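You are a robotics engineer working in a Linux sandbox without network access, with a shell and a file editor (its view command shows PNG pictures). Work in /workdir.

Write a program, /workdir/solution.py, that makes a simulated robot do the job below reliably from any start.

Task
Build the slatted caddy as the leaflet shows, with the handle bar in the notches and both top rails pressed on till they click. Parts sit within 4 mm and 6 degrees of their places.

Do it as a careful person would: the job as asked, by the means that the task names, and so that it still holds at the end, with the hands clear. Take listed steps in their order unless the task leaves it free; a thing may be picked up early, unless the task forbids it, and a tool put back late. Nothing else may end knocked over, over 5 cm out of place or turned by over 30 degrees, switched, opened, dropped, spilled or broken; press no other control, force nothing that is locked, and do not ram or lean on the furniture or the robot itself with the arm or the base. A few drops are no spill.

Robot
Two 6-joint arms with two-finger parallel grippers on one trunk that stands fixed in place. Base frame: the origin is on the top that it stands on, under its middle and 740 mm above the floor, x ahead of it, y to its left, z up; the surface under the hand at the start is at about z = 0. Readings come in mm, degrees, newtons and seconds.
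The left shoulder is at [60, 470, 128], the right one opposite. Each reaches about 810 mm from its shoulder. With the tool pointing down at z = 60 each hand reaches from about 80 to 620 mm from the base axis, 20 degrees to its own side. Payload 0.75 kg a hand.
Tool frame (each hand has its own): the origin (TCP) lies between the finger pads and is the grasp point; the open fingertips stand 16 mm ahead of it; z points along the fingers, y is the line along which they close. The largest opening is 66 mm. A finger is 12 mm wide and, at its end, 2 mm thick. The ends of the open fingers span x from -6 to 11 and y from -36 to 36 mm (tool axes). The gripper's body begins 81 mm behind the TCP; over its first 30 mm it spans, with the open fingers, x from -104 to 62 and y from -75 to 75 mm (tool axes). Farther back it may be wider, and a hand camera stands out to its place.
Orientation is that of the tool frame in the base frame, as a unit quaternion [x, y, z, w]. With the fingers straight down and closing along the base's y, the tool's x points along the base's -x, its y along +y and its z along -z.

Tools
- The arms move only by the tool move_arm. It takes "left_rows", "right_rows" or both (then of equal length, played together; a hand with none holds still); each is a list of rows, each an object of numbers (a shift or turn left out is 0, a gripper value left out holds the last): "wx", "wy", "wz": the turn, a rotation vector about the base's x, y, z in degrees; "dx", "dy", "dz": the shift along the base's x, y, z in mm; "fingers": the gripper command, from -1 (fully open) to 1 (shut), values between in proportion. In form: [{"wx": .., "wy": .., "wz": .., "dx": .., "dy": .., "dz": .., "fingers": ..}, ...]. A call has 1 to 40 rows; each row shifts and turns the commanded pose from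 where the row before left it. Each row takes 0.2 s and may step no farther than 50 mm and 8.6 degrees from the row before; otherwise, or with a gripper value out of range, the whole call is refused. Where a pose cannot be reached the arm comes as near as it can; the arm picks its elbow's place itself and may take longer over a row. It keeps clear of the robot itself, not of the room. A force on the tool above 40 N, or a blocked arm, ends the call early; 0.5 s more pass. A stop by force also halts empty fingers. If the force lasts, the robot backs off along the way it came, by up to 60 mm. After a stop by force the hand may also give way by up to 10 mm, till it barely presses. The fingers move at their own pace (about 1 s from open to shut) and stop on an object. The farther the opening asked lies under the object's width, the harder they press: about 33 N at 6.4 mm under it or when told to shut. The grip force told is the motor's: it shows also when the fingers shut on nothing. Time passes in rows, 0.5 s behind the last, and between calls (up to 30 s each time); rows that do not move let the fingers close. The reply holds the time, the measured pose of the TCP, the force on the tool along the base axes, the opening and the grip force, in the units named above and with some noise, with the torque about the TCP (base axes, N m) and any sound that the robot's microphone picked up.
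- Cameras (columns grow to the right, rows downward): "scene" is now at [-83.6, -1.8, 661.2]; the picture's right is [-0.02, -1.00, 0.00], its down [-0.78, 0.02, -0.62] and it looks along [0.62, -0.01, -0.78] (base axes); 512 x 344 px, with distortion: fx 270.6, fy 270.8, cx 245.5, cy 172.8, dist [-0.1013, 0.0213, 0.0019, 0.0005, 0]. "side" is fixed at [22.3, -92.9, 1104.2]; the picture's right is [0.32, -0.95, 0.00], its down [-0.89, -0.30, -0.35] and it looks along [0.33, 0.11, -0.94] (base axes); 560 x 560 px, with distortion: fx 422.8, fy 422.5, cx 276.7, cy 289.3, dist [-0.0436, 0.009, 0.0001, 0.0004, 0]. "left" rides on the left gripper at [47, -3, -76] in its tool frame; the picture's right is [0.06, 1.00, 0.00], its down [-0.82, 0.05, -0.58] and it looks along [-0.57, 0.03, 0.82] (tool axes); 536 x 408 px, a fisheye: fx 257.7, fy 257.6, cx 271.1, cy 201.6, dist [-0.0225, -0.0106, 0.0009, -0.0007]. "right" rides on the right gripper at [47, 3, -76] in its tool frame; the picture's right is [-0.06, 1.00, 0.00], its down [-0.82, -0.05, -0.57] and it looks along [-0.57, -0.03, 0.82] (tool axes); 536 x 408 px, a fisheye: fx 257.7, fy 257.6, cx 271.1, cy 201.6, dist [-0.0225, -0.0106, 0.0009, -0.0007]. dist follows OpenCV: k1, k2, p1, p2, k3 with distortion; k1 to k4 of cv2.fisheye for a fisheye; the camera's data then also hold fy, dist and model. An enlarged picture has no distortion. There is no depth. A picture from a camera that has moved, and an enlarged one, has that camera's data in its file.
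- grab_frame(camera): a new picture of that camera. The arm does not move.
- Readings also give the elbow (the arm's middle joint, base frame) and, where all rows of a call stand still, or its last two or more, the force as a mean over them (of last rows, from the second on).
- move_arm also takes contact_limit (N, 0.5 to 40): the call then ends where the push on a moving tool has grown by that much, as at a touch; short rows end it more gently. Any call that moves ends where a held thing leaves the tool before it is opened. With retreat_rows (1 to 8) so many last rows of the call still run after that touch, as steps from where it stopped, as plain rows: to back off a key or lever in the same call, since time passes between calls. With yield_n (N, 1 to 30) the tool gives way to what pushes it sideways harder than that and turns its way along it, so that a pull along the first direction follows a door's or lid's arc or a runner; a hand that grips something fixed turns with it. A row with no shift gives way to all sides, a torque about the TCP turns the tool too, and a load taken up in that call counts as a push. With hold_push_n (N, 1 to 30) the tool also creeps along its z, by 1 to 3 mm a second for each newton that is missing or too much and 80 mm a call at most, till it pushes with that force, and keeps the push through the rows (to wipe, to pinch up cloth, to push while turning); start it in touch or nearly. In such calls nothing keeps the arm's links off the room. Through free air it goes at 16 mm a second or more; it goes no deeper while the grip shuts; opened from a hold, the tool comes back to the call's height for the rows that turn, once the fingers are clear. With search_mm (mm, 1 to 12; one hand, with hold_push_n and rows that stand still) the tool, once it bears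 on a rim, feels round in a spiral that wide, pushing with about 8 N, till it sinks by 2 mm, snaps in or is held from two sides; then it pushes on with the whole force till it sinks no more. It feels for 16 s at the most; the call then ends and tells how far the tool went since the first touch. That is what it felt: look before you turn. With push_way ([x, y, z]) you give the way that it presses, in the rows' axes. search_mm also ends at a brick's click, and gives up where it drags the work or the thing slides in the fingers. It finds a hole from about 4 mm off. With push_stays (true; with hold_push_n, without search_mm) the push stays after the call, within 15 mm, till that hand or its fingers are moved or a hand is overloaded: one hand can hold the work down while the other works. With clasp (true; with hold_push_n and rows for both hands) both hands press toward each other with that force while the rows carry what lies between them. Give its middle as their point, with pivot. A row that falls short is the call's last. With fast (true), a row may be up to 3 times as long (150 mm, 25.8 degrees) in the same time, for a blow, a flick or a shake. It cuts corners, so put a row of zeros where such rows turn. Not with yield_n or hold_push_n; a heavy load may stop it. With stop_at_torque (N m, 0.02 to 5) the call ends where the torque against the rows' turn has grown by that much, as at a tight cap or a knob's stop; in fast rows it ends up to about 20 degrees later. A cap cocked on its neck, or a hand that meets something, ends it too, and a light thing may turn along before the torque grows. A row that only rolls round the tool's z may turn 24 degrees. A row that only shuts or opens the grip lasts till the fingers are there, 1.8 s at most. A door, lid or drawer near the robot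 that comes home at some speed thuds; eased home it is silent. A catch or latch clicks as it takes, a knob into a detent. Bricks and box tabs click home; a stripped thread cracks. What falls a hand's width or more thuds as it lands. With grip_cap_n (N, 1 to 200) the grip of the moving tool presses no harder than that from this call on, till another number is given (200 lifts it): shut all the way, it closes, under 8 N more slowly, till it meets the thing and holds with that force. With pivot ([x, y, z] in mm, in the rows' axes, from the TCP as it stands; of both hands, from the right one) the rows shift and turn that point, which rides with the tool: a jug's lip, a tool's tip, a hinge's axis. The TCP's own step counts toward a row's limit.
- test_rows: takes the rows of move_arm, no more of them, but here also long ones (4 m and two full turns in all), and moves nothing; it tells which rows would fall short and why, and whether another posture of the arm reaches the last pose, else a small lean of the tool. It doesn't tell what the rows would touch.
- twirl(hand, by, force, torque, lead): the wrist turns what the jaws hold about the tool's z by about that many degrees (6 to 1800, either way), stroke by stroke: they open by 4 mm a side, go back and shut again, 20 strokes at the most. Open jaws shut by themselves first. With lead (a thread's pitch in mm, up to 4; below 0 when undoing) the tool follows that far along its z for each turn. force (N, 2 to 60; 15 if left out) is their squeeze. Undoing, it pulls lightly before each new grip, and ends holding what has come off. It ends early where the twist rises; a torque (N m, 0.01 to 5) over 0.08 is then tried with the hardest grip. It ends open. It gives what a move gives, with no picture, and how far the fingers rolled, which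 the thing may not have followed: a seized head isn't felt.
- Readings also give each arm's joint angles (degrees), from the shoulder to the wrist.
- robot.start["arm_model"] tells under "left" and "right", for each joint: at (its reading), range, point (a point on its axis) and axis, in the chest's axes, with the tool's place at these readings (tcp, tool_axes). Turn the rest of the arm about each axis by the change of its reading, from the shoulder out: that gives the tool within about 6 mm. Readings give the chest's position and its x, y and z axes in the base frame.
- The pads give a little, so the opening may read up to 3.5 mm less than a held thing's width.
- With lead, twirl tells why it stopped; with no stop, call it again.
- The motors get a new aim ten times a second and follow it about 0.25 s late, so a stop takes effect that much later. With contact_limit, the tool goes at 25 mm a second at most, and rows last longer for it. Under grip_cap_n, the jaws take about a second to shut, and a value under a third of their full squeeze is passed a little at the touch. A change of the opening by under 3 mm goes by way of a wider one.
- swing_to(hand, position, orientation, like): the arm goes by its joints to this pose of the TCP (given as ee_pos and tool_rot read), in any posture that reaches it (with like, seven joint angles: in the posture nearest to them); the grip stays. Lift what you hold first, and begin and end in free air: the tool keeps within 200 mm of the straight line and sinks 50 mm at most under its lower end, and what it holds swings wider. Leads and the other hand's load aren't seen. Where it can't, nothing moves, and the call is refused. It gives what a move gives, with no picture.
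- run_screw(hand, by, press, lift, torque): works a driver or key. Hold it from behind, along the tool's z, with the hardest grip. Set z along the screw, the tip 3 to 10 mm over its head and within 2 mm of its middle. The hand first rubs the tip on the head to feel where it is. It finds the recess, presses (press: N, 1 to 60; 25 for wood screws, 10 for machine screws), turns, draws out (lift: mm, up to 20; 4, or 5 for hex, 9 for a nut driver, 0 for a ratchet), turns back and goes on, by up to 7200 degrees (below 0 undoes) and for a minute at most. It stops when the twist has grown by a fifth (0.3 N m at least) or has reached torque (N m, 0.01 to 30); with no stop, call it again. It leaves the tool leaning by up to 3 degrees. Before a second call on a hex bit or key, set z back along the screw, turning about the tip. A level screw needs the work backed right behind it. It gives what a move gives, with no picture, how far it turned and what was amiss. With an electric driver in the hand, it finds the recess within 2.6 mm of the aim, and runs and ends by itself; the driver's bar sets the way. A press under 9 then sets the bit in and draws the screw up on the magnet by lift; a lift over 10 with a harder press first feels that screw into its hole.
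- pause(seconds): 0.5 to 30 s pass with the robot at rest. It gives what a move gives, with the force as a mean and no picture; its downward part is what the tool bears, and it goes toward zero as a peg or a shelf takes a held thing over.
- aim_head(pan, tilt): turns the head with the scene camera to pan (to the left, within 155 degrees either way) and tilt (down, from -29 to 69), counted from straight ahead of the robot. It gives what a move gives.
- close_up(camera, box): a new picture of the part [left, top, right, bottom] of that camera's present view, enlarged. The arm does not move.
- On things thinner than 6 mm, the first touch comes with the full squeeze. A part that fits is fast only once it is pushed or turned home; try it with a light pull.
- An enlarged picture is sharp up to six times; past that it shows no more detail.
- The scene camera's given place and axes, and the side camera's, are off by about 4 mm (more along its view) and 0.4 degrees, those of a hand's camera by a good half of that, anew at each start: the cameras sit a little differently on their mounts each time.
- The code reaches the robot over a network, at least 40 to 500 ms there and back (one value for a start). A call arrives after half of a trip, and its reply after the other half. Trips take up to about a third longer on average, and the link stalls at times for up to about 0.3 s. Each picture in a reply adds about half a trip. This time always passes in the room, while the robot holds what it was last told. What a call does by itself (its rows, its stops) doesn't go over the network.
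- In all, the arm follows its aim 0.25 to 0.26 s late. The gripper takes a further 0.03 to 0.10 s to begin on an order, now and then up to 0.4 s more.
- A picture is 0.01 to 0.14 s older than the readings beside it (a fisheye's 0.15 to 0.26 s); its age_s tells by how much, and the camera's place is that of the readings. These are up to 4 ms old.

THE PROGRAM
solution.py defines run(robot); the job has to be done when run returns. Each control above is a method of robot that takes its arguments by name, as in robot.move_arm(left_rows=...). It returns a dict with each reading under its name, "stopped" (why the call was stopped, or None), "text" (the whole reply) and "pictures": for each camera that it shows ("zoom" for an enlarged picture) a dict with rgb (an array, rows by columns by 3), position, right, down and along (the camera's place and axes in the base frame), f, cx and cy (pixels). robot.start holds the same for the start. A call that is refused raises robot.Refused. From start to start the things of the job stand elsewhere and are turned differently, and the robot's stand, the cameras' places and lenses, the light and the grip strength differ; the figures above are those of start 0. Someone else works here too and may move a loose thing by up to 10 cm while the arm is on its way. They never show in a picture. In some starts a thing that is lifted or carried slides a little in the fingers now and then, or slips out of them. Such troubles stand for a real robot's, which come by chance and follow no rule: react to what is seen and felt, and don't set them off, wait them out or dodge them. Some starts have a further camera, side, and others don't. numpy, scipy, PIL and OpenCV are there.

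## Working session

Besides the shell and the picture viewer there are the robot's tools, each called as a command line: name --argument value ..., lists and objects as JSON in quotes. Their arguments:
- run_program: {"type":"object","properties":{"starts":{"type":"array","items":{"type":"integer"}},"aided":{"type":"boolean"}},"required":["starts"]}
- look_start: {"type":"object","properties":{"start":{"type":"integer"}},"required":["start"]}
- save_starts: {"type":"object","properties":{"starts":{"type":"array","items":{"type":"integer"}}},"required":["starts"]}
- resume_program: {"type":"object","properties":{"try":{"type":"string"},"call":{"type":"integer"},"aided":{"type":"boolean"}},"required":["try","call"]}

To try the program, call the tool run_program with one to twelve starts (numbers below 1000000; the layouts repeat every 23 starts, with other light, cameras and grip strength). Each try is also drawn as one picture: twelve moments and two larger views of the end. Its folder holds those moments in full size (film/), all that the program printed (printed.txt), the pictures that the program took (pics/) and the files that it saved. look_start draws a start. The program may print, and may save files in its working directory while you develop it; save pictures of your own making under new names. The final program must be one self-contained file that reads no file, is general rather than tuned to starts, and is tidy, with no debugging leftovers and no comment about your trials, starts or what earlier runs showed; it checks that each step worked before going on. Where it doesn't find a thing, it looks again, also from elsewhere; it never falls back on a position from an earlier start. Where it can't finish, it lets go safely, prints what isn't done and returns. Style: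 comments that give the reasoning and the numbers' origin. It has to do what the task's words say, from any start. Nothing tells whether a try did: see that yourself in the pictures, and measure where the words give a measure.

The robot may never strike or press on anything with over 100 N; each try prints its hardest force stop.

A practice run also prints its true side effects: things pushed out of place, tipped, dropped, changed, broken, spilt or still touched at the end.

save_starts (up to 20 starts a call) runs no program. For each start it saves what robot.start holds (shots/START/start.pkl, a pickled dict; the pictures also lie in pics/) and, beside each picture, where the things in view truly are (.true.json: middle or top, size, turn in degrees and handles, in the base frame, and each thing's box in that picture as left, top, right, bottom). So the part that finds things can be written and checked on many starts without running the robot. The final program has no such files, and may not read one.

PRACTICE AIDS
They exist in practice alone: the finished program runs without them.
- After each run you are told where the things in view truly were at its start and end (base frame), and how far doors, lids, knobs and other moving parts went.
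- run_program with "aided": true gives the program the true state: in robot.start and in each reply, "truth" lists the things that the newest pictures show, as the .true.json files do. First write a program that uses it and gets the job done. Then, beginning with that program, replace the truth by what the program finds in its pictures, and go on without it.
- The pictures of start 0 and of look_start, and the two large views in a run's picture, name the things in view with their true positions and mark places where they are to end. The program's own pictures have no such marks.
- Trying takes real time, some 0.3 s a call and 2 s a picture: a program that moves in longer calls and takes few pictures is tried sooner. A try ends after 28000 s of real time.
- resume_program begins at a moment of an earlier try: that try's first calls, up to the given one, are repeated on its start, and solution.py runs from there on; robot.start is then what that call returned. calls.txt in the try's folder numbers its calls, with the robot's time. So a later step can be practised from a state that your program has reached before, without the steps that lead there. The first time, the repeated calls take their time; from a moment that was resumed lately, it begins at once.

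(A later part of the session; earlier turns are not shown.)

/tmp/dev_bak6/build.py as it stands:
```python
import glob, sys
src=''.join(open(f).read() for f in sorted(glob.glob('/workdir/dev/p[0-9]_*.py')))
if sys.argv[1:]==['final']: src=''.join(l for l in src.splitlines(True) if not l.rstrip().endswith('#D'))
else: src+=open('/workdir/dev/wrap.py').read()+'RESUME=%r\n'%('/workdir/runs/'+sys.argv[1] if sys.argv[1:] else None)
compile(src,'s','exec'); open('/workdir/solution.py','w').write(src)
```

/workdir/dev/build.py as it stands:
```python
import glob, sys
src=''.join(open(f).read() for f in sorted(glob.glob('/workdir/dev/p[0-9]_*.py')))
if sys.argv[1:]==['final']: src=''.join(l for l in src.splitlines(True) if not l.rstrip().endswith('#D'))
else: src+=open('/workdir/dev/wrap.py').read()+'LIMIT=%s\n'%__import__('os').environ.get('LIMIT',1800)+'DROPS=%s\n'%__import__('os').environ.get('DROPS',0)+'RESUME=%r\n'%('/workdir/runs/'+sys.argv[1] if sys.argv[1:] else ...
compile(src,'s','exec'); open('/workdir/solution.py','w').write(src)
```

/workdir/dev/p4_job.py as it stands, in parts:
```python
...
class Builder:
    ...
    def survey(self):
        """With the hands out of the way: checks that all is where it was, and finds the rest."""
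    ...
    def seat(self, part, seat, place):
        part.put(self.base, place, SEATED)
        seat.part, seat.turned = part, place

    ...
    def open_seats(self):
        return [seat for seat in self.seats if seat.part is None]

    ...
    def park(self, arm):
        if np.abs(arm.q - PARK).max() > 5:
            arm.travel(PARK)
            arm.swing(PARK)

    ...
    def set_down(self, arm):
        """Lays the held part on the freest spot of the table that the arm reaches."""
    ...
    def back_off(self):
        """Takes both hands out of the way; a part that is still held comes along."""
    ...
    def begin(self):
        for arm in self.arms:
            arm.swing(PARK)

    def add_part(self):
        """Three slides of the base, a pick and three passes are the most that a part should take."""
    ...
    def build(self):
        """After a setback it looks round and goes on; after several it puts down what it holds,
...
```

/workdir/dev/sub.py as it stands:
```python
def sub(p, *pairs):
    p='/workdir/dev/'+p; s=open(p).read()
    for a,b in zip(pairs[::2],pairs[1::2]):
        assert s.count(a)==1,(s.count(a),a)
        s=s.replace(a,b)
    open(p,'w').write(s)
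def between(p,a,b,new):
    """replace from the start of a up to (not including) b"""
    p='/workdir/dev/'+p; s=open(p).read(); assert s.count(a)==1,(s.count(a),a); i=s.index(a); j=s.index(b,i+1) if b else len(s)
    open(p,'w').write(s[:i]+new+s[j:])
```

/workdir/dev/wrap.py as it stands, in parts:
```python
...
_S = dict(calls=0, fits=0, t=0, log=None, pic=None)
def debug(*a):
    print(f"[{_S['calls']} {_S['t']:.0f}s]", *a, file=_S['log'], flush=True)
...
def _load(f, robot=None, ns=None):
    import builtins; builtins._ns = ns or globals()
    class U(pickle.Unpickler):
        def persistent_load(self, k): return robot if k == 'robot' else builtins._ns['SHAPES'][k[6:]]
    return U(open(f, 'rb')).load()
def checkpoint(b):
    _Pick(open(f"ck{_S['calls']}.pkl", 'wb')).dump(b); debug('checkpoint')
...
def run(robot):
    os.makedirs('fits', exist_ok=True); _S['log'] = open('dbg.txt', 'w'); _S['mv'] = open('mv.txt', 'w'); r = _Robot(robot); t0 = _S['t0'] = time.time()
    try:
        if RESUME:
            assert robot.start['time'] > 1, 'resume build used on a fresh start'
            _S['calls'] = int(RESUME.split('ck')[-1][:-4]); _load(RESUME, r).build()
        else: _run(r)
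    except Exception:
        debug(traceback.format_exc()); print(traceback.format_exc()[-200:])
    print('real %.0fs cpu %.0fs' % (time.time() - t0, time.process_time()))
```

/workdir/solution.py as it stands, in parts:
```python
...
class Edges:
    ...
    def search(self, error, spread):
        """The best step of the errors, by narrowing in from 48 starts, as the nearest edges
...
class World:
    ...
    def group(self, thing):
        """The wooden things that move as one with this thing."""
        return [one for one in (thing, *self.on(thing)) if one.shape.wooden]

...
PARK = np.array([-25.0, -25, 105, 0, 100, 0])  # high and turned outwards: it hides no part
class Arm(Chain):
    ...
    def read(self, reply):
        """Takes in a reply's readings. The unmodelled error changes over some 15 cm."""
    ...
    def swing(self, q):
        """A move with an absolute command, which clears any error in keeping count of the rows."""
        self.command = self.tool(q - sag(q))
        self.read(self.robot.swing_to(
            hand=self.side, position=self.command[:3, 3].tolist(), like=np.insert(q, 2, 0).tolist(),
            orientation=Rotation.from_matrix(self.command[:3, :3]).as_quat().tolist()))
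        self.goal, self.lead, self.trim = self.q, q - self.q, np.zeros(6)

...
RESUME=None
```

```bash
cd /workdir && sed -n 471,941p dev/p4_job.py
```

```text
        return cheapest(ways)

    def relay_pick(self, part):
        """The easiest arm and grip that take a part for the other hand to take over, or None."""
        onward = {arm: self.second_grips(self.other(arm), part) for arm in self.arms}
        ways, best = [], (UNREACHABLE, None)
        for (cost, grip), arm in product(any_grips(part.kind), self.arms):
            tool = part.at() @ grip
            ways.append((cost + (angle(tool[:3, 2], -Z) / 30) ** 2 + effort(arm, tool, 55), arm, grip))
        for cost, arm, grip in cheapest(ways):
            if onward[arm] and cost + onward[arm][0][0] < best[0] and self.can_take(arm, part, grip):
                costs = (more for more, second, _ in onward[arm] if fit_together(part.shape, grip, second))
                best = min(best, (cost + next(costs, UNREACHABLE), (arm, grip)), key=lambda way: way[0])
        return best[1]

    def free_shifts(self, part):
        """Shifts over the table that take a part into nothing else, as far as each goes. Those
        that end with the most room for a hand come first."""
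        ways = on_table(0, 0, heading(part.at()) + np.arange(0, 360, 30))[:, :3, 0]
        shifts = ways[:, None] * np.arange(0, 121, 10)[:, None]
        points, room = moved(part.at(), fill(part.shape.boxes, 10, 1)) + shifts[:, :, None], np.inf
        for owner, frame, shape in self.world.bodies():
            if owner not in (part, *self.arms):
                room = np.minimum(room, distance(moved(inv(frame), points), shape.boxes).min(-1))
        free = np.logical_and.accumulate(room > np.minimum(room[:, :1], 0) - 1.5, axis=1)
        shifts = shifts[:, 3::2][free[:, 3::2]]
        best = np.full(len(shifts), -20.0)
        grips = [grip for _, grip in side_grips(part.shape, (-40, 0, 40), [0]) if (part.at() @ grip)[2, 2] < -0.6]
        for arm, grip in product(self.arms, grips if len(shifts) else []):
            q = arm.joints(pose(shifts) @ part.at() @ grip)
            room = arm.clearance(q, open_for(width_in(part.shape, grip)), [part, *self.arms], floor=False)
            best = np.maximum(best, np.where(joint_room(q) > 12, room, -20))
        debug("shifts", np.c_[shifts[:, :2], best][np.argsort(norm(shifts) / 15 - best.clip(None, 14))[:5]].round().tolist())  #D
        return shifts[np.argsort(norm(shifts) / 15 - best.clip(None, 14))]

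    def touches(self, part, shift):
        """Cost, arm, tool pose and depth of press with which shut fingers can slide a part: from
        behind it, or else by friction on its upper face."""
        frame, ways = part.at(), []
        middle, boxes = frame[:3, 3], part.shape.hull[None]

        def surface(way):
            return 200 - entry(200 * way @ frame[:3, :3], -way[None] @ frame[:3, :3], boxes)[0]

        spots = [(3, middle + surface(Z) * Z, 5)]
        if min(abs(sin(2 * angle(unit(shift), unit(frame[:3, 0] * (1, 1, 0))))), 1) < 0.1:
            spots.append((0, middle - (surface(-unit(shift)) + 14) * unit(shift) - 3 * Z, 0))
        for (cost, spot, press), arm, yaw, tilt in product(spots, self.arms, range(0, 360, 30), (0, -25, 25)):
            tool = backed(pose(spot, yaw * Z) @ DOWN @ about(Y, tilt), FINGERTIP)
            cost += abs(tilt) / 20 + max(effort(arm, one, 50) for one in (tool, pose(shift) @ tool))
            ways.append((cost, arm, tool, press))
        return cheapest(ways)

    def meeting(self, part, grips):
        """A pose in the air at which the left and the right hand can have these grips, or None.
        Both point down and inwards alike. Beyond the caddy is best, in case the part falls."""
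        left, right = grips[self.arms[0]], grips[self.arms[1]]
        up, side = -unit(left[:3, 2] + right[:3, 2]), unit(right[:3, 2] - left[:3, 2])
        centred = np.eye(4)
        centred[:3, :3] = np.cross(side, up), side, up
        centred = centred @ pose(-(left[:3, 3] + right[:3, 3]) / 2)
        ways = []
        for x, z, yaw in product((270, 320, 370), (200, 250), (0, -20, 20)):
            frame = pose((x, 0, z), yaw * Z) @ centred
            ways.append((z / 50 - x / 100 + abs(yaw) / 20
                         + sum(effort(arm, frame @ grips[arm], 70) for arm in self.arms), frame))
        for _, frame in cheapest(ways):
            if all(self.is_clear(arm, backed(frame @ grips[arm], STAGES), 66, [] if arm.load else [part], 20)
                   for arm in self.arms):
                return frame
        return None

    def awkwardness(self, frames):
        """For each pose of the base, the cost of reaching all seats that are still open."""
        total, taken = 0, []
        for seat in self.open_seats():
            part = next((one for one in self.spare(seat.kind) if one not in taken), None)
            if part is None:
                continue
            taken.append(part)
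            best = np.full(len(frames), UNREACHABLE)
            for arm, (cost, grip) in product(self.arms, seat.grips):
                cost += min(2 * PASSING, *(effort(arm, part.at() @ turn @ grip, 55)
                                             for turn in symmetries(seat.kind)))
                tools = raised(seat.place @ symmetries(seat.kind)[:2] @ grip, seat.mouth + APPROACH)
                wrists = moved(frames, arm.wrist(tools) + arm.shoulder) - arm.shoulder
                costs = strain(wrists) + crowding(moved(frames, tools[:, :3, 3]))
                best = np.minimum(best, cost + costs.min(1))
            total = total + np.minimum(best, 40)
        return total

    def base_room(self, frames):
        """The room round the base's plate in each of these poses."""
        plate = self.base.shape.boxes[0]
        rim = fill([box(plate[:, 0], plate[:, 1], (10, 10))], 12)
        rim = rim[(np.abs(rim) == plate[1]).any(1)]
        points, room = moved(frames, rim), np.full(frames.shape[:-2], 50.0)
        for owner, frame, shape in self.world.bodies():
            if owner not in (*self.arms, *self.world.group(self.base)):
                room = np.minimum(room, distance(moved(inv(frame), points), shape.hull[None]).min(-1))
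        return room

    def better_place(self):
        """A step (see change) that slides the base to where the hands reach it better, or None."""
        now = self.base.at()
        shifts = grid(np.arange(-180, 61, 12), np.arange(-144, 145, 12), np.arange(-90, 91, 7.5))
        steps = np.insert(shifts, [2, 2, 2], 0, axis=1)
        frames = changed(now, steps)
        cost = self.awkwardness(frames) + norm(shifts[:, :2]) / 50 + np.abs(shifts[:, 2]) / 20
        order = np.argsort(cost)
        order = order[cost[order] < self.awkwardness(now[None])[0] - 5]  # worth the trouble
        shares = np.linspace(0.1, 1, 10)[:, None]
        wanted = np.minimum(self.base_room(now) - 1 + 10 * shares[:, 0], 12)
        for first in range(0, len(order), 200):
            some = steps[order[first:first + 200]]
            some = some[self.base_room(changed(now, some)) >= wanted[-1]]
            for step in some:
                if (self.base_room(changed(now, shares * step)) >= wanted).all():
                    return step
        return None

    # ---- handling

    def park(self, arm):
        if np.abs(arm.q - PARK).max() > 5:
            arm.travel(PARK)
            arm.swing(PARK)

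    def take_turn(self, arm):
        """Only one arm works at a time."""
        self.park(self.other(arm))
        self.calibrate(arm)

    def close_on(self, arm, thing, grip, width):
        """Comes up to a thing along the fingers, looking twice, and shuts them on it."""
        # The last look is from where the fingertips are just short of the thing.
        lengths = np.arange(60, 0, -2)
        room = distance(moved(backed(grip, lengths), fill(finger_shape(0).boxes, 6)), thing.shape.boxes)
        short = lengths[np.argmax(room.min(1) < 8)] + 2
        arm.fingers(open_for(width))
        arm.travel(arm.joints(backed(thing.at() @ grip, short + 35)))
        self.see(arm, thing)
        arm.go(backed(thing.at() @ grip, short))
        self.see(arm, thing)
        tool = thing.at() @ grip
        arm.settle(backed(tool, short), 1.0, frame=tool)
        if arm.follow(arm.line(backed(tool, 1), 5), contact_limit=10):
            if norm(change(arm.at(), tool)[:3]) > 4:
                raise Trouble(f"the fingers met something on their way to the {thing.kind}")
        else:
            arm.settle(tool, 1.2, frame=tool)
        debug("grip miss", change(pose(), inv(tool) @ arm.at()), arm.force)  #D
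        arm.fingers(0)
        debug("opening", arm.opening, arm.force)  #D
        if not width - 4.5 < arm.opening < width + 2:  # the pads give by up to 3.5 mm
            raise Trouble(f"the fingers missed the {thing.kind}")

    def take(self, arm, part, grip):
        self.close_on(arm, part, grip, width_in(part.shape, grip))
        # The pads centre the part and square it up; its place along them stays.
        off = change(inv(grip), inv(arm.at()) @ part.at())
        part.put(arm, changed(inv(grip), off * (1, 0, 1, 0, 1, 0)), IN_HAND)

    def pick(self, arm, part, grip):
        self.take_turn(arm)
        self.take(arm, part, grip)
        seat, place = self.entered(part)
        if seat and self.lower(arm, place):
            return self.release(arm, seat, place)
        heights = np.arange(65, 170, 13)
        room = arm.clearance(arm.joints(raised(arm.at(), heights)), arm.opening)
        self.withdraw(arm, heights[np.argmax(np.minimum(room, 15))])
        self.check_grip(arm)
        self.feel(part, [self.hand_picture(arm)])
        debug("in hand", change(inv(grip), part.local()), arm.opening)  #D

    def pass_on(self, giver):
        """Passes the held part to the other hand."""
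        part, taker = giver.load, self.other(giver)
        for _, grip, place in self.second_grips(taker, part):
            if fit_together(part.shape, inv(part.local()), grip) and (
                    place is None or self.can_put(taker, part, grip, place)):
                frame = self.meeting(part, {giver: inv(part.local()), taker: grip})
                if frame is not None:
                    break
        else:
            raise Trouble(f"the {part.kind} can't be put in as it is held")
        debug("PASS", part.kind, giver.side, inv(part.local())[:3, 2:].T.ravel(), grip[:3, 2:].T.ravel(), frame[:3, 3])  #D
        if taker not in self.calibrated:
            self.take_turn(taker)
        self.take_turn(giver)
        giver.travel(giver.joints(frame @ inv(part.local())))
        self.check_grip(giver)
        self.feel(part, [self.hand_picture(giver), self.scene_picture([part])])
        if fit_together(part.shape, inv(part.local()), grip):  # else it has slid, and is planned anew
            opening = open_for(giver.opening)
            self.take(taker, part, grip)
            giver.fingers(opening)
            self.withdraw(giver, 70, backed)
            self.park(giver)
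            self.check_grip(taker)
            self.feel(part, [self.hand_picture(taker)])
            debug("in hand", change(inv(grip), part.local()), taker.opening)  #D

    def nudge(self, part):
        """Slides a fallen part that no hand can grip to where there is more room, if it can."""
        for shift in self.free_shifts(part)[:12]:
            for _, arm, tool, press in self.touches(part, shift):
                path = pose(np.outer((1, 0.5), shift)) @ tool
                if (self.is_clear(arm, np.r_[raised(path[:1], 50), path], 0, [part], 1)
                        and self.is_clear(arm, backed(tool, STAGES), 0, [part] * bool(press), 1)):
                    debug("NUDGE", shift, arm.side, tool[:3, 2:].T.ravel(), press)  #D
                    touch = inv(part.at()) @ tool
                    self.take_turn(arm)
                    arm.fingers(0)
                    arm.travel(arm.joints(backed(tool, 50)))
                    self.see(arm, part)
                    tool = part.at() @ touch
                    arm.go(backed(tool, 20))
                    arm.follow(arm.line(raised(tool, -press), 4), pressing=True, contact_limit=12)
                    debug("touch", arm.force, change(tool, arm.at()))  #D
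                    arm.follow(arm.line(pose(shift) @ raised(tool, -press), 5), pressing=True, contact_limit=15)
                    debug("slid", arm.force, change(tool, arm.at()))  #D
                    self.withdraw(arm, 50)
                    self.lose(part)
                    part.last_place += shift
                    return True
        return False

    def set_down(self, arm):
        """Lays the held part on the freest spot of the table that the arm reaches."""
        part = arm.load
        spots = grid(np.arange(120, 520, 30), np.arange(-480, 481, 30), [20])
        spots = spots[np.abs(norm(spots - arm.shoulder) - 390) < 80]
        room = np.min([distance(moved(inv(frame), spots), shape.hull[None]) for owner, frame, shape
                       in self.world.bodies() if owner not in (*self.arms, part)], axis=0)
        spot = spots[room.argmax()]
        tool = pose(spot, np.degrees(np.arctan2(*(spot - arm.shoulder)[1::-1])) * Z) @ DOWN
        self.take_turn(arm)
        arm.travel(arm.joints(raised(tool, 190)))
        arm.follow(arm.line(tool, 5), pressing=True, contact_limit=6)
        arm.fingers(66)
        self.lose(part)
        self.withdraw(arm, 120)

    def withdraw(self, arm, length, way=raised):
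        """Straight up or back as far as the arm gets, and slowly while it is among things."""
        lengths = np.r_[0, 3, 7, 12, 18, np.arange(26, length, 12)]
        path = arm.joints(way(arm.at(), np.r_[lengths[lengths < length], length]))
        path = path[joint_room(path) > 0]
        stopped = arm.follow(path, pressing=True) if len(path) else None
        if stopped:
            raise Trouble(f"the {arm.side} arm was held up ({stopped})")

    def slide_base(self, step):
        """Drags the base by a post. It twists in the grip, so the head watches how it follows."""
        start, shares = self.base.at(), np.linspace(0, 1, 9)
        frames, ways = changed(start, shares[:, None] * step), []
        for arm, (sx, sy), yaw in product(self.arms, CORNERS, range(0, 360, 90)):
            grip = pose((sx * POST_X, sy * POST_Y, 75), yaw * Z) @ DOWN
            costs = np.array([effort(arm, frame @ grip, 70) for frame in frames])
            count = np.argmax(np.r_[costs, UNREACHABLE] >= UNREACHABLE)
            if count > 2:
                ways.append((costs[:count].mean() - 3 * count, arm, grip, count - 1))
        for _, arm, grip, last in sorted(ways, key=lambda way: way[0]):
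            if all(self.is_clear(arm, raised(frames[k] @ grip, STAGES), open_for(POST),
                                 self.world.group(self.base) if k else [self.base])
                   for k in (0, last // 2, last)):
                break
        else:
            raise Trouble("no hand can take hold of the base")
        debug("slide", step, arm.side, grip[:3, 3], last)  #D
        self.take_turn(arm)
        self.close_on(arm, self.base, grip, POST)
        for _ in range(8):
            left = change(self.base.at() @ grip, frames[last] @ grip)
            size = max(norm(left[:2]) / 70, abs(left[5]) / 25)
            debug("left", left, arm.force)  #D
            if size < 0.1:
                break
            ahead = changed(self.base.at(), change(self.base.at(), frames[last]) * (1, 1, 0, 0, 0, 1) / max(size, 1))
            before = arm.at()
            aim = changed(arm.tool(arm.goal), change(arm.tool(arm.q), before))
            stopped = arm.follow(arm.line(ahead @ inv(self.base.at()) @ aim, 8), pressing=True)
            guess = arm.at() @ inv(before) @ self.base.at()
            self.base.put(None, on_table(*guess[:2, 3], heading(guess)), [10, 10, 0.5, 0.2, 0.2, 5])
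            caddy = self.world.group(self.base)
            if self.world.fit(self.scene_picture(caddy), caddy, SURE) < SURE or stopped:
                break
        arm.fingers(66)
        self.withdraw(arm, 100)
        self.world.loosen(self.base.errors, [3, 3, 0, 0, 0, 1.5])
        self.see(arm, self.base)

    def offset(self, part, place):
        """Of a part from its place on the base: along, across and up; roll, pitch and yaw."""
        upright = pose(place[:3, 3], heading(place) * Z)
        return change(pose(), inv(self.base.at() @ upright) @ part.at() @ inv(place) @ upright)

    def gap(self, part, place):
        """How far the part's higher end is above its place."""
        off = self.offset(part, place)
        return off[2] + abs(part.shape.size[0] / 2 * sin(off[4]))

    def holding(self, part, place, height):
        """The tool's pose that holds the part so high over its place."""
        return self.base.at() @ raised(place, height) @ inv(part.local())

    def enter(self, arm, seat, place, sway):
        """Lines the held part up just over its seat, and feels for the way in."""
        part, hover = arm.load, seat.mouth + 5
        foot = (part.local() @ inv(place) @ raised(place, -part.shape.size[2] / 2))[:3, 3]
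        arm.go(self.holding(part, place, hover), pace=6)
        for _ in range(3):
            self.watch(arm)
            off = self.offset(part, place)
            arm.settle(self.holding(part, place, hover), 0.6, foot)
            debug("hover", off, self.offset(part, place), change(part.nominal, part.local()))  #D
            if norm(off[:2]) < 3 and norm(off[3:]) < 2:  # so small a correction is sure
                break
        # The arm is a spring: 9 mm beyond the mouth, a part that is held up is pressed with
        # some 6 N, and the hand has come 2 to 5 mm of the way.
        arm.wriggle(self.offset(part, place)[2] - seat.mouth + 1, 8, foot, sway)
        debug("pushed", self.offset(part, place), arm.force)  #D
        if self.offset(part, place)[2] < seat.mouth - 5:
            arm.shift(9 - seat.trial, 2.5)
            self.watch(arm)
            debug("entered?", self.offset(part, place), change(part.nominal, part.local()))  #D
        return self.gap(part, place) < seat.mouth - 0.55 * seat.trial

    def lower(self, arm, place):
        """Takes a part that has entered the rest of the way, levelling it first."""
        part = arm.load
        start = self.offset(part, place)[2]
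        heights = np.linspace(start, -2, int(max(start, 0) / 4) + 2)
        arm.clicked = False
        stopped = arm.follow(arm.joints(self.holding(part, place, heights)), pressing=True, contact_limit=12)
        debug("down", self.offset(part, place), arm.force, stopped)  #D
        if part.kind == "top rail" and self.gap(part, place) < 6:
            for force in CLICK_FORCES:
                arm.push(force, 30)
                debug("pressed", self.offset(part, place), arm.force)  #D
                if arm.clicked:
                    break
            arm.follow(arm.line(raised(arm.at(), -1), 4), pressing=True)
        return arm.clicked or self.gap(part, place) < 4

    def insert(self, arm, seat, place):
        part = arm.load
        self.take_turn(arm)
        arm.travel(arm.joints(self.holding(part, place, seat.mouth + APPROACH)))
        self.watch(arm)
        debug("above", self.offset(part, place), "mouth", seat.mouth)  #D
        for sway in 3, 4, 5, 5, 6:
            if self.enter(arm, seat, place, sway) and self.lower(arm, place):
                break
            self.withdraw(arm, max(seat.mouth + 10 - self.offset(part, place)[2], 8))
        else:
            raise Trouble(f"the {part.kind} does not go in")
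        self.release(arm, seat, place)

    def release(self, arm, seat, place):
        """Lets go of a part that is down, and checks that it sits in its place."""
        part = arm.load
        seat.clicked |= arm.clicked
        self.check_grip(arm)
        arm.fingers(open_for(part.shape.size[1]))
        caddy = self.world.group(self.base)
        self.seat(part, seat, place)
        self.withdraw(arm, max(60, 150 - arm.at()[2, 3]))
        self.base.loosen(NUDGED)
        pictures = self.hand_picture(arm), self.scene_picture([self.base])
        for picture in pictures:
            self.world.fit(picture, caddy)
        self.inspect(part, pictures, LIKELY)
        if seat.part is None:
            raise Trouble(f"the {part.kind} is not in its place")

    def advance(self):
        """Takes the next step: picks a part up, passes it on or puts it in."""
        kind = self.open_seats()[0].kind
        parts = self.spare(kind)
        if not self.base.known or not parts:
            raise Trouble(f"can't see the {kind if self.base.known else 'base'}")
        for arm in self.arms:
            if arm.load is parts[0]:
                grip = inv(arm.load.local())
                for _, seat, place in self.ways_in(arm, kind, grip):
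                    if self.can_put(arm, arm.load, grip, place):
                        debug("PLAN put", kind, arm.side, seat.place[:3, 3], arm.joints(self.base.at() @ place @ grip))  #D
                        return self.insert(arm, seat, place)
                return self.pass_on(arm)
            if arm.load:
                return self.set_down(arm)
        if len(self.open_seats()) == len(self.seats) and self.slides < 3:
            step = self.better_place()
            self.slides = 3 if step is None else self.slides + 1
            if step is not None:
                return self.slide_base(step)
        # A part that lies about is cleared away first, even if it takes both hands.
        strays = [part for part in parts if part.parent not in self.holders]
        for some, planner in product((strays, parts[len(strays):]), (self.direct_pick, self.relay_pick)):
            for part in some:
                way = planner(part)
                if way:
                    debug("PLAN pick", kind, way[0].side, way[1][:3, 3], way[1][:3, 2], (part.at() @ way[1])[:3, 2])  #D
                    return self.pick(way[0], part, way[1])
        for part in self.parts:
            if part.known and part.parent is None and part.last_place is not None and self.nudge(part):
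                self.back_off()
                return self.survey()
        raise Trouble(f"no hand can take the {kind} to its place")

    def back_off(self):
        """Takes both hands out of the way; a part that is still held comes along."""
        for arm in self.arms:
            if arm.load and arm.opening < 5:
                self.lose(arm.load)
        for arm in sorted(self.arms, key=lambda one: one.load is not None):
            if np.abs(arm.q - PARK).max() > 5:
                arm.goal, arm.trim = arm.q, arm.trim.clip(-0.7, 0.7)
                if not arm.load:
                    arm.fingers(open_for(arm.opening))
                    self.withdraw(arm, 45, backed)
                self.withdraw(arm, max(190 - arm.at()[2, 3], 0))
                arm.swing(arm.q)  # a sudden stop leaves the command unknown
                self.park(arm)

    def begin(self):
        for arm in self.arms:
            arm.swing(PARK)

    def add_part(self):
        """Three slides of the base, a pick and three passes are the most that a part should take."""
        count = len(self.open_seats())
        for _ in range(9):
            checkpoint(self)  #D
            self.advance()
            if len(self.open_seats()) < count:
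                return
        raise Trouble(f"the {self.open_seats()[0].kind} gets no nearer to its place")

    def build(self):
        """After a setback it looks round and goes on; after several it puts down what it holds,
        to start afresh with that part."""
        setbacks, fewest = 0, len(self.seats)
        while setbacks < 8:
            try:
                self.back_off()
                for arm in self.arms:
                    if arm.load and setbacks in (3, 6):
                        self.set_down(arm)
                        self.park(arm)
                self.survey()
                if not self.open_seats():
                    return
                while self.open_seats():
                    self.add_part()
                    if len(self.open_seats()) < fewest:
                        setbacks, fewest = 0, len(self.open_seats())
            except Trouble as trouble:
                print(f"Setback: {trouble}.")
                debug("TROUBLE", trouble)  #D
                checkpoint(self)  #D
                setbacks += 1


def run(robot):
    builder = Builder(robot)
    builder.begin()
    builder.build()
```

```bash
cd /workdir && cat dev/sub.py && cat dev/fit.py dev/rec.py | head -80 && python dev/build.py 023_start4/ck267.pkl && tail -3 solution.py && grep -E "INDUCED|RECOVER|TRUTH|TROUBLE|NUDGE|PASS" runs/023_start4/dbg.txt | head -20
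```

```text
def sub(p, *pairs):
    p='/workdir/dev/'+p; s=open(p).read()
    for a,b in zip(pairs[::2],pairs[1::2]):
        assert s.count(a)==1,(s.count(a),a)
        s=s.replace(a,b)
    open(p,'w').write(s)
def between(p,a,b,new):
    """replace from the start of a up to (not including) b"""
    p='/workdir/dev/'+p; s=open(p).read(); assert s.count(a)==1,(s.count(a),a); i=s.index(a); j=s.index(b,i+1) if b else len(s)
    open(p,'w').write(s[:i]+new+s[j:])
# usage: fit.py run scale cols n n n ...  -> /tmp/o.png with refitted overlays (n:b = before fitting)
exec(open('/workdir/dev/load.py').read())
ims=[]
for a in sys.argv[4:]:
    r,n=a.split('/') if '/' in a else (sys.argv[1],a)
    W,P,things,rgb=loadfit(r,n.rstrip('b')); b=things[0].local()
    s=0 if n.endswith('b') else W.fit(P,things,0); print(n,things[0].kind,'%.2f'%s,change(b,things[0].local()))
    im=overlay(W,P,things,rgb,float(sys.argv[2])); cv2.putText(im,a,(4,16),0,.6,(0,255,255),1); ims.append(im)
mont(ims,int(sys.argv[3]))
# rec.py scale cols run:call ... -> overlay of the fit that found a fallen part at that call
exec(open('/workdir/dev/load.py').read())
ims=[]
for a in sys.argv[3:]:
    r,c=a.split(':'); L=[l for l in open(rundir(r)+'/dbg.txt') if l.startswith('[%s '%c) and '  fit' in l]
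    n=int(L[-1].split()[2][3:]); W,P,things,rgb=loadfit(r,n); s=W.fit(P,things,0)
    im=overlay(W,P,things,rgb,float(sys.argv[1])); cv2.putText(im,f'{a} {s:.2f}',(5,15),0,.5,(0,255,255)); ims.append(im)
mont(ims,int(sys.argv[2]))
LIMIT=1800
DROPS=0
RESUME='/workdir/runs/023_start4/ck267.pkl'
[100 192s] INDUCED 6.0 [354.0, -195.3, 139.3]
[100 192s] TROUBLE the right arm was held up (induced drop)
[119 205s] RECOVER found end slat [ 359.4 -239.    40.2] [ 0.   0.1 -1. ] 0.7805963926053242
[119 205s] TRUTH [('plain end slat', [359.0, -238.0, 31.0], -111.0)]
[162 297s] INDUCED 6.100000000000023 [405.6, -250.5, 105.0]
[162 297s] TROUBLE the right arm was held up (induced drop)
[176 311s] RECOVER found end slat [ 407.6 -261.2   29.1] [0. 0. 1.] 1.0000000000000002
[176 311s] TRUTH [('plain end slat', [407.0, -260.0, 31.0], -111.0)]
[222 419s] INDUCED 11.799999999999955 [291.9, 46.5, 177.6]
[222 419s] TROUBLE the left arm was held up (induced drop)
[237 439s] RECOVER found long slat [293.2 121.1  16.3] [ 0.1 -1.  -0.1] 1.0000000000000002
[237 439s] TRUTH [('long side slat', [296.0, 120.0, 17.0], 170.0)]
[267 507s] TROUBLE no hand can take the long slat to its place
[280 531s] TROUBLE no hand can take the long slat to its place
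[286 531s] TROUBLE no hand can take the long slat to its place
[292 531s] TROUBLE no hand can take the long slat to its place
[298 531s] TROUBLE no hand can take the long slat to its place
[304 531s] TROUBLE no hand can take the long slat to its place
[310 531s] TROUBLE no hand can take the long slat to its place
[316 531s] TROUBLE no hand can take the long slat to its place
```

resume_program --try "023_start4" --call 267 --aided true

```text
start 4: the program ran to its end; ended at 1170 s after 317 calls; force stops 0; side effects: none; picture: runs/024_start4/film.png
truly, at the start (base frame, mm): caddy base middle [270.0, -26.0, 59.0], turned 11.0 degrees; long side slat middle [219.0, 215.0, 31.0], turned -68.0 degrees; plain end slat middle [407.0, -256.0, 31.0], turned -111.0 degrees; long side slat middle [267.0, 235.0, 31.0], turned -68.0 degrees; plain end slat middle [359.0, -237.0, 31.0], turned -111.0 degrees; long side slat middle [315.0, 254.0, 31.0], turned -68.0 degrees; notched end slat middle [310.0, -219.0, 31.0], turned -111.0 degrees; long side slat middle [363.0, 273.0, 31.0], turned -68.0 degrees; notched end slat middle [262.0, -200.0, 31.0], turned -111.0 degrees; handle bar middle [480.0, 266.0, 9.0], turned -80.0 degrees; top rail middle [72.0, -282.0, 8.0], turned 140.0 degrees; top rail middle [390.0, -390.0, 8.0], turned -103.0 degrees; slat holder middle [334.0, -228.0, 10.0], turned -111.0 degrees; slat holder middle [291.0, 244.0, 10.0], turned -68.0 degrees; leaflet middle [592.0, -69.0, 133.0], turned -91.0 degrees
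truly, at the end (base frame, mm): caddy base middle [224.0, 12.0, 59.0], turned -34.0 degrees; long side slat middle [260.0, 62.0, 39.0], turned -34.0 degrees; plain end slat middle [142.0, 69.0, 39.0], turned 56.0 degrees; long side slat middle [189.0, -39.0, 39.0], turned -34.0 degrees; plain end slat middle [307.0, -43.0, 39.0], turned -124.0 degrees; long side slat middle [190.0, -39.0, 84.0], turned -34.0 degrees; notched end slat middle [142.0, 69.0, 84.0], turned -125.0 degrees; long side slat middle [259.0, 63.0, 84.0], turned 146.0 degrees; notched end slat middle [307.0, -45.0, 84.0], turned -124.0 degrees; handle bar middle [224.0, 12.0, 97.0], turned -35.0 degrees; top rail middle [309.0, -46.0, 114.0], turned -34.0 degrees; top rail middle [139.0, 70.0, 114.0], turned -34.0 degrees; slat holder middle [291.0, 245.0, 10.0], turned -68.0 degrees; slat holder middle [334.0, -228.0, 10.0], turned -111.0 degrees
Setback: the left arm was held up (stopped in row 14 (left hand): the held thing left the tool; the commanded pose is now the measured one).
real 532s cpu 127s
```

```bash
cd /workdir && grep -E "INDUCED|RECOVER|TRUTH|TROUBLE|NUDGE|PASS|touch|slid|shifts|PLAN" runs/024_start4/dbg.txt | cut -c1-220 | head -40
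```

```text
[280 527s] shifts [[19.0, 23.0, 14.0], [47.0, 17.0, 15.0], [32.0, 38.0, 14.0], [66.0, 24.0, 25.0], [89.0, -16.0, 23.0]]
[280 527s] NUDGE [19.4 22.9  0. ] left [  0.    0.   -1.  294.1 119.9  38.7] 5
[285 547s] touch [-0.7  1.3  9.1] [ 0.6 -1.6  0.3 -0.4 -0.2 -0.4]
[286 550s] slid [ 0.4 -4.1  5. ] [16.8 16.1  0.3 -1.1 -0.2 -0.5]
[302 582s] RECOVER found long slat [305.9 132.5  18.4] [-0.1 -1.   0. ] 1.0000000000000002
[302 582s] TRUTH [('long side slat', [308.0, 133.0, 17.0], 179.0)]
[302 582s] PLAN pick long slat left [ 18.4 -12.    0. ] [ 0.  1. -0.] [-0.1  0.  -1. ]
[310 618s] TROUBLE the left arm was held up (stopped in row 14 (left hand): the held thing left the tool; the commanded pose is now the measured one)
[326 653s] RECOVER found long slat [311.4 141.4  16.9] [ 0.  -0.9 -0.5] 1.0000000000000002
[326 653s] TRUTH [('long side slat', [313.0, 142.0, 16.0], -172.0)]
[326 653s] shifts [[30.0, 4.0, 16.0], [69.0, 10.0, 16.0], [89.0, 13.0, 17.0], [24.0, 19.0, 10.0], [28.0, -11.0, 7.0]]
[326 653s] NUDGE [29.7  4.4  0. ] left [  0.    0.   -1.  311.4 141.4  39.7] 5
[331 681s] touch [-0.5 -1.2  7.6] [ 2.2 -3.4 -0.3 -0.7 -0.5 -0.1]
[332 683s] slid [-1.7  2.   0.2] [28.5  4.1 -5.7  0.   0.1 -0.1]
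[348 716s] RECOVER found long slat [316.7 143.2  11.8] [0.  1.  0.1] 1.0
[348 716s] TRUTH [('long side slat', [318.0, 144.0, 10.0], -168.0)]
[348 716s] PLAN pick long slat left [-18.4  12.   -0. ] [ 0. -1.  0.] [-0.   0.1 -1. ]
[358 755s] PASS long slat left [  0.1  -1.    0.  -18.4  14.5  -0.1] [-0.1 -0.  -1.  35.   0.  12.5] [361.9   0.3 190.3]
[376 804s] PLAN put long slat right [  0.  -62.   83.5] [ 67.3  19.1  90.1   4.5  69.8 -81.9]
[393 832s] PLAN pick notched slat right [22.   0.  12.5] [ 0. -0. -1.] [ 0. -0. -1.]
[404 852s] PLAN put notched slat right [100.    0.   83.5] [61.1 25.3 80.8 -2.3 73.9  4.1]
[439 907s] PLAN pick notched slat right [22.   0.  12.5] [-0.1 -0.  -1. ] [ 0.   0.1 -1. ]
[451 926s] PLAN put notched slat right [-100.     0.    83.5] [84.9 31.4 70.9 -6.4 70.7 29.1]
[468 953s] PLAN pick handle bar left [50.   0.  10.5] [ 0. -0. -1.] [ 0.  0. -1.]
[484 986s] PLAN put handle bar left [ 0.   0.  97.5] [75.2 20.6 85.3 -3.3 74.2 41.2]
[504 1018s] PLAN pick top rail right [20.   0.  12.2] [-0.1 -0.  -1. ] [-0.1 -0.1 -1. ]
[516 1053s] PLAN put top rail right [103.    0.  113.5] [60.8 20.5 82.4 -2.7 71.2  3.9]
[542 1096s] PLAN pick top rail right [38.   0.  12.2] [-0.1 -0.  -1. ] [ 0.1 -0.  -1. ]
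[553 1114s] PLAN put top rail right [-103.     0.   113.5] [85.5 29.2 68.3 -4.9 77.5 28.9]
```

View /workdir/runs/024_start4/film.png

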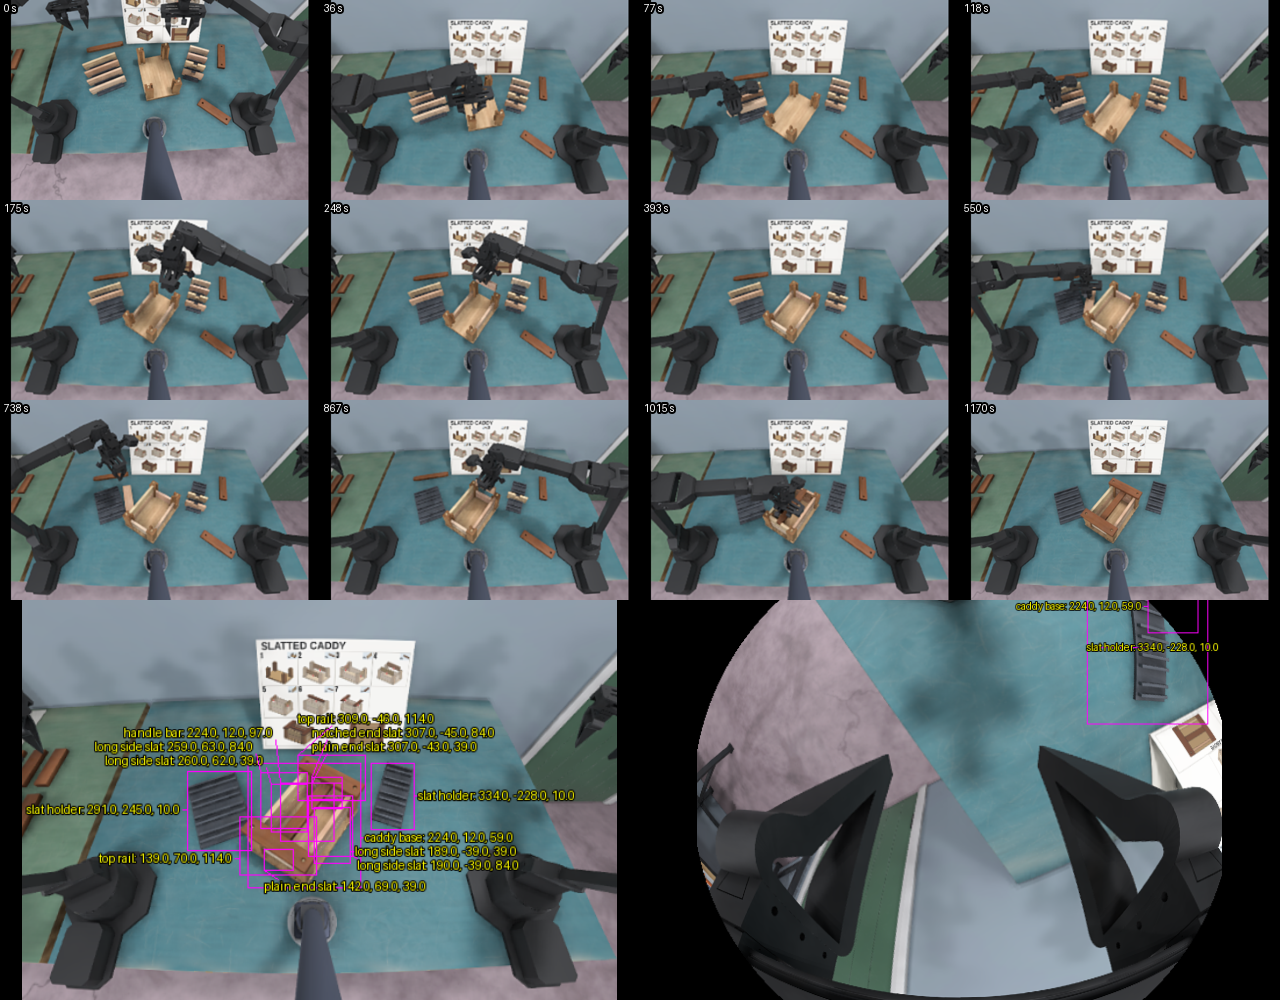

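```bash
cd /workdir && cat > dev/build.py <<'EOF'
import glob, sys, os, re
src=''.join(open(f).read() for f in sorted(glob.glob('/workdir/dev/p[0-9]_*.py')))
if sys.argv[1:]==['final']: src=''.join(l for l in src.splitlines(True) if not l.rstrip().endswith('#D'))
else:
    R={}
    for a in sys.argv[1:]:
        d,c=a.split('/'); c=c[2:-4]
        t=re.search(r'^\[%s (\d+)s\]'%c, open('/workdir/runs/%s/dbg.txt'%d).read(), re.M).group(1)
        R[int(t)]='/workdir/runs/'+a
    src+=open('/workdir/dev/wrap.py').read()+'LIMIT=%s\n'%os.environ.get('LIMIT',1800)+'DROPS=%s\n'%os.environ.get('DROPS',0)+'RESUME=%r\n'%R
compile(src,'s','exec'); open('/workdir/solution.py','w').write(src)
EOF
python - <<'EOF'
exec(open('/workdir/dev/sub.py').read())
sub('wrap.py', """            _S['calls'] = int(RESUME.split('ck')[-1][:-4]); _load(RESUME, r).build()""",
"""            ck = RESUME[min(RESUME, key=lambda t: abs(t - robot.start['time']))]; print(ck[-22:])
            _S['calls'] = int(ck.split('ck')[-1][:-4]); _load(ck, r).build()""")
between('p4_job.py', '    def begin(self):', '    def add_part', '''    def empty_hands(self):
        for arm in self.arms:
            if arm.load:
                self.set_down(arm)
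                self.park(arm)

''')
between('p4_job.py', '    def build(self):', None, '''    def build(self):
        """After a setback it looks round and goes on; after several it lays down what it holds,
        to start afresh with that part. The last look round checks the finished caddy."""
        setbacks, fewest = 0, len(self.seats)
        while setbacks < 9:
            try:
                self.back_off()
                if setbacks in (3, 6):
                    self.empty_hands()
                self.survey()
                if not self.open_seats():
                    return print("The caddy is built.")
                while self.open_seats():
                    self.add_part()
                    if len(self.open_seats()) < fewest:
                        setbacks, fewest = 0, len(self.open_seats())
            except (Trouble, self.robot.Refused) as trouble:
                print(f"Setback: {trouble}.")
                debug("TROUBLE", trouble)  #D
                checkpoint(self)  #D
                setbacks += 1
        self.give_up()

    def give_up(self):
        for step in self.back_off, self.empty_hands:
            try:
                step()
            except (Trouble, self.robot.Refused) as trouble:
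                print(f"While clearing the hands: {trouble}.")
        print("Not done. Not in place:", ", ".join(seat.kind for seat in self.open_seats()) or "unchecked")


def run(robot):
    builder = Builder(robot)
    for arm in builder.arms:
        arm.swing(PARK)
    builder.build()
''')
EOF
for r in 023_start6 023_start3 023_start5 023_start2; do echo $r; grep -E "INDUCED|RECOVER|TRUTH|TROUBLE" runs/$r/dbg.txt | cut -c1-150 | awk '!s[substr($0,index($0,"]"))]++' | head -30; done
```

```text
023_start6
[25 50s] INDUCED 6.299999999999997 [182.4, 219.6, 139.7]
[25 50s] TROUBLE the left arm was held up (induced drop)
[41 63s] RECOVER found long slat [194.7 192.   30.2] [-0. -0. -1.] 1.0000000000000002
[41 63s] TRUTH [('long side slat', [194.0, 189.0, 31.0], -72.0)]
[110 205s] INDUCED 7.700000000000017 [257.1, -180.7, 176.4]
[110 205s] TROUBLE the right arm was held up (induced drop)
[125 217s] RECOVER found end slat [ 353.4 -173.4    3.8] [ 0.  1. -0.] 0.9999999999999999
[125 217s] TRUTH [('plain end slat', [351.0, -174.0, 6.0], 58.0)]
[199 400s] INDUCED 6.300000000000011 [326.5, -311.5, 118.8]
[213 414s] RECOVER found end slat [ 326.7 -315.2   27.4] [0. 0. 1.] 1.0000000000000002
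[213 414s] TRUTH [('plain end slat', [322.0, -315.0, 31.0], -106.0)]
[259 515s] INDUCED 6.899999999999977 [292.8, 118.3, 182.6]
[278 528s] RECOVER found long slat [317.1 213.1  23.1] [-0.   0.8  0.5] 0.9999999999999997
[278 528s] TRUTH [('long side slat', [315.0, 210.0, 24.0], -72.0)]
[367 735s] INDUCED 9.199999999999932 [177.1, -284.4, 131.8]
[381 747s] RECOVER found notched slat [ 200.  -293.8   32.8] [0.1 0.7 0.7] 0.9549986748827612
[381 747s] TRUTH [('notched end slat', [223.0, -294.0, 31.0], -105.0), ('notched end slat', [199.0, -297.0, 28.0], -105.0)]
[381 747s] TROUBLE no hand can take the notched slat to its place
[398 773s] RECOVER found notched slat [ 204.8 -299.4   20. ] [0.  0.7 0.7] 0.7828865281202658
[403 789s] TROUBLE the notched slat is not where it was
[447 886s] RECOVER found notched slat [179.4 -44.5  38.8] [-0.   0.5 -0.9] 0.7608021978563531
[447 886s] TRUTH []
[485 967s] RECOVER found notched slat [ 205.1 -265.8   10. ] [-0.   1.   0.1] 0.7723888371201068
[529 1058s] RECOVER found notched slat [ 199.6 -295.1   25.5] [ 0.  -0.7  0.7] 0.7537862295896715
[529 1058s] TRUTH [('notched end slat', [223.0, -294.0, 31.0], -105.0), ('notched end slat', [198.0, -297.0, 27.0], -105.0)]
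[537 1077s] TROUBLE the fingers met something on their way to the notched slat
[604 1211s] RECOVER found notched slat [167.6 -24.7  58.2] [-0.4  0.5 -0.7] 0.7614048588748054
023_start3
[121 256s] INDUCED 15.800000000000011 [306.9, -47.4, 145.7]
[127 271s] TROUBLE the end slat has slipped out of the fingers
[141 285s] RECOVER found end slat [296.3 -39.1  55. ] [-0.6  0.7  0.3] 0.9775258401299257
[141 285s] TRUTH [('plain end slat', [307.0, -43.0, 39.0], -124.0)]
[144 312s] TROUBLE the end slat is not where it was
[158 330s] RECOVER found end slat [297.9 -33.8  56.4] [-0.6  0.8  0.3] 0.9437364044593783
[188 407s] TROUBLE no hand can take the end slat to its place
023_start5
[77 163s] INDUCED 14.600000000000023 [160.3, -33.8, 156.8]
[77 163s] TROUBLE the left arm was held up (induced drop)
[91 178s] RECOVER found long slat [191.7 -54.8  79.2] [-0.5  0.2 -0.8] 0.8506930459561484
[91 178s] TRUTH [('long side slat', [191.0, -49.0, 39.0], 149.0)]
[98 206s] TROUBLE the long slat is not where it was
[112 222s] RECOVER found long slat [191.6 -50.3  57.7] [-0.2 -0.2  1. ] 0.8535958811978558
[124 255s] TROUBLE the long slat is not as it was gripped
[153 313s] TROUBLE can't see the base
023_start2
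[44 112s] INDUCED 5.0 [104.4, 233.4, 102.6]
[44 112s] TROUBLE the left arm was held up (induced drop)
[58 129s] RECOVER found long slat [103.  196.   29.9] [-0.  0.  1.] 0.9999999999999997
[58 129s] TRUTH [('long side slat', [103.0, 196.0, 31.0], -88.0)]
[179 420s] INDUCED 12.0 [232.7, -49.7, 212.3]
[179 420s] TROUBLE the right arm was held up (induced drop)
[194 442s] RECOVER found end slat [ 157.5 -252.7    9.7] [-0.1 -1.   0.2] 0.9994181294007198
[194 442s] TRUTH [('plain end slat', [159.0, -252.0, 10.0], 48.0)]
[224 519s] TROUBLE the end slat is not as it was gripped
[273 632s] RECOVER found end slat [ 498.  -480.3    4.3] [-0.  1. -0.] 1.0
[273 632s] TRUTH []
[400 950s] INDUCED 7.5 [227.4, -225.9, 109.2]
[413 965s] RECOVER found notched slat [ 224.  -256.9   26.9] [0. 0. 1.] 0.9997520045085125
[413 965s] TRUTH [('notched end slat', [224.0, -254.0, 31.0], -96.0)]
[456 1069s] INDUCED 9.899999999999864 [185.4, -131.8, 222.2]
[468 1084s] RECOVER found notched slat [ 259.1 -221.5   20.8] [ 0.3 -0.9 -0.1] 0.852019316202767
[468 1084s] TRUTH [('notched end slat', [259.0, -219.0, 24.0], -71.0)]
[494 1166s] TROUBLE the notched slat is not as it was gripped
[563 1320s] INDUCED 12.299999999999955 [251.8, -450.8, 99.8]
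[624 1447s] INDUCED 15.399999999999864 [308.4, -91.3, 147.8]
[640 1476s] RECOVER found top rail [ 366.7 -124.3   29.1] [ 0.2  0.6 -0.8] 1.0
[643 1494s] TROUBLE the base is not where it was
[671 1558s] TROUBLE can't see the base
[729 1675s] RECOVER found top rail [166.1 -92.5  71. ] [-0.5 -0.8 -0.1] 0.7984422967493711
```

```bash
cd /workdir && ls runs/023_start6/ck381.pkl runs/023_start3/ck127.pkl runs/023_start5/ck77.pkl runs/023_start2/ck62*.pkl; LIMIT=900 python dev/build.py 023_start6/ck381.pkl 023_start3/ck127.pkl 023_start5/ck77.pkl 023_start2/ck624.pkl && tail -3 solution.py
```

```text
runs/023_start2/ck624.pkl
runs/023_start3/ck127.pkl
runs/023_start5/ck77.pkl
runs/023_start6/ck381.pkl
LIMIT=900
DROPS=0
RESUME={747: '/workdir/runs/023_start6/ck381.pkl', 271: '/workdir/runs/023_start3/ck127.pkl', 163: '/workdir/runs/023_start5/ck77.pkl', 1447: '/workdir/runs/023_start2/ck624.pkl'}
```

resume_program --try "023_start6" --call 381 --aided true

```text
start 6: the program ran to its end; ended at 1722 s after 452 calls; force stops 0; side effects: none; picture: runs/025_start6/film.png
truly, at the start (base frame, mm): caddy base middle [215.0, -64.0, 59.0], turned 110.0 degrees; long side slat middle [194.0, 189.0, 31.0], turned -72.0 degrees; plain end slat middle [321.0, -320.0, 31.0], turned -105.0 degrees; long side slat middle [244.0, 205.0, 31.0], turned -72.0 degrees; plain end slat middle [270.0, -307.0, 31.0], turned -105.0 degrees; long side slat middle [293.0, 221.0, 31.0], turned -72.0 degrees; notched end slat middle [220.0, -293.0, 31.0], turned -105.0 degrees; long side slat middle [343.0, 237.0, 31.0], turned -72.0 degrees; notched end slat middle [170.0, -280.0, 31.0], turned -105.0 degrees; handle bar middle [588.0, 296.0, 9.0], turned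 133.0 degrees; top rail middle [346.0, -414.0, 8.0], turned 88.0 degrees; top rail middle [385.0, -529.0, 8.0], turned -119.0 degrees; slat holder middle [268.0, 213.0, 10.0], turned -72.0 degrees; slat holder middle [245.0, -300.0, 10.0], turned -105.0 degrees; leaflet middle [591.0, -123.0, 133.0], turned -99.0 degrees
truly, at the end (base frame, mm): caddy base middle [215.0, -64.0, 59.0], turned 110.0 degrees; long side slat middle [273.0, -42.0, 39.0], turned -70.0 degrees; plain end slat middle [181.0, 30.0, 39.0], turned 20.0 degrees; long side slat middle [156.0, -84.0, 39.0], turned -70.0 degrees; plain end slat middle [249.0, -157.0, 39.0], turned -160.0 degrees; long side slat middle [156.0, -84.0, 84.0], turned 110.0 degrees; notched end slat middle [226.0, -296.0, 34.0], turned -105.0 degrees; long side slat middle [273.0, -44.0, 84.0], turned -70.0 degrees; notched end slat middle [199.0, -296.0, 26.0], turned -105.0 degrees; handle bar middle [588.0, 296.0, 9.0], turned 133.0 degrees; top rail middle [346.0, -414.0, 8.0], turned 88.0 degrees; top rail middle [385.0, -529.0, 8.0], turned -119.0 degrees; slat holder middle [245.0, -300.0, 10.0], turned -105.0 degrees; leaflet middle [591.0, -123.0, 133.0], turned -99.0 degrees; slat holder middle [268.0, 213.0, 10.0], turned -72.0 degrees
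s/023_start6/ck381.pkl
Setback: the notched slat gets no nearer to its place.
line 2032, in call
    if time.time() - _S['t0'] > LIMIT: raise SystemError('real time limit')
                                       ^^^^^^^^^^^^^^^^^^^^^^^^^^^^^^^^^^^^
SystemError: real time limit

real 902s cpu 424s
```

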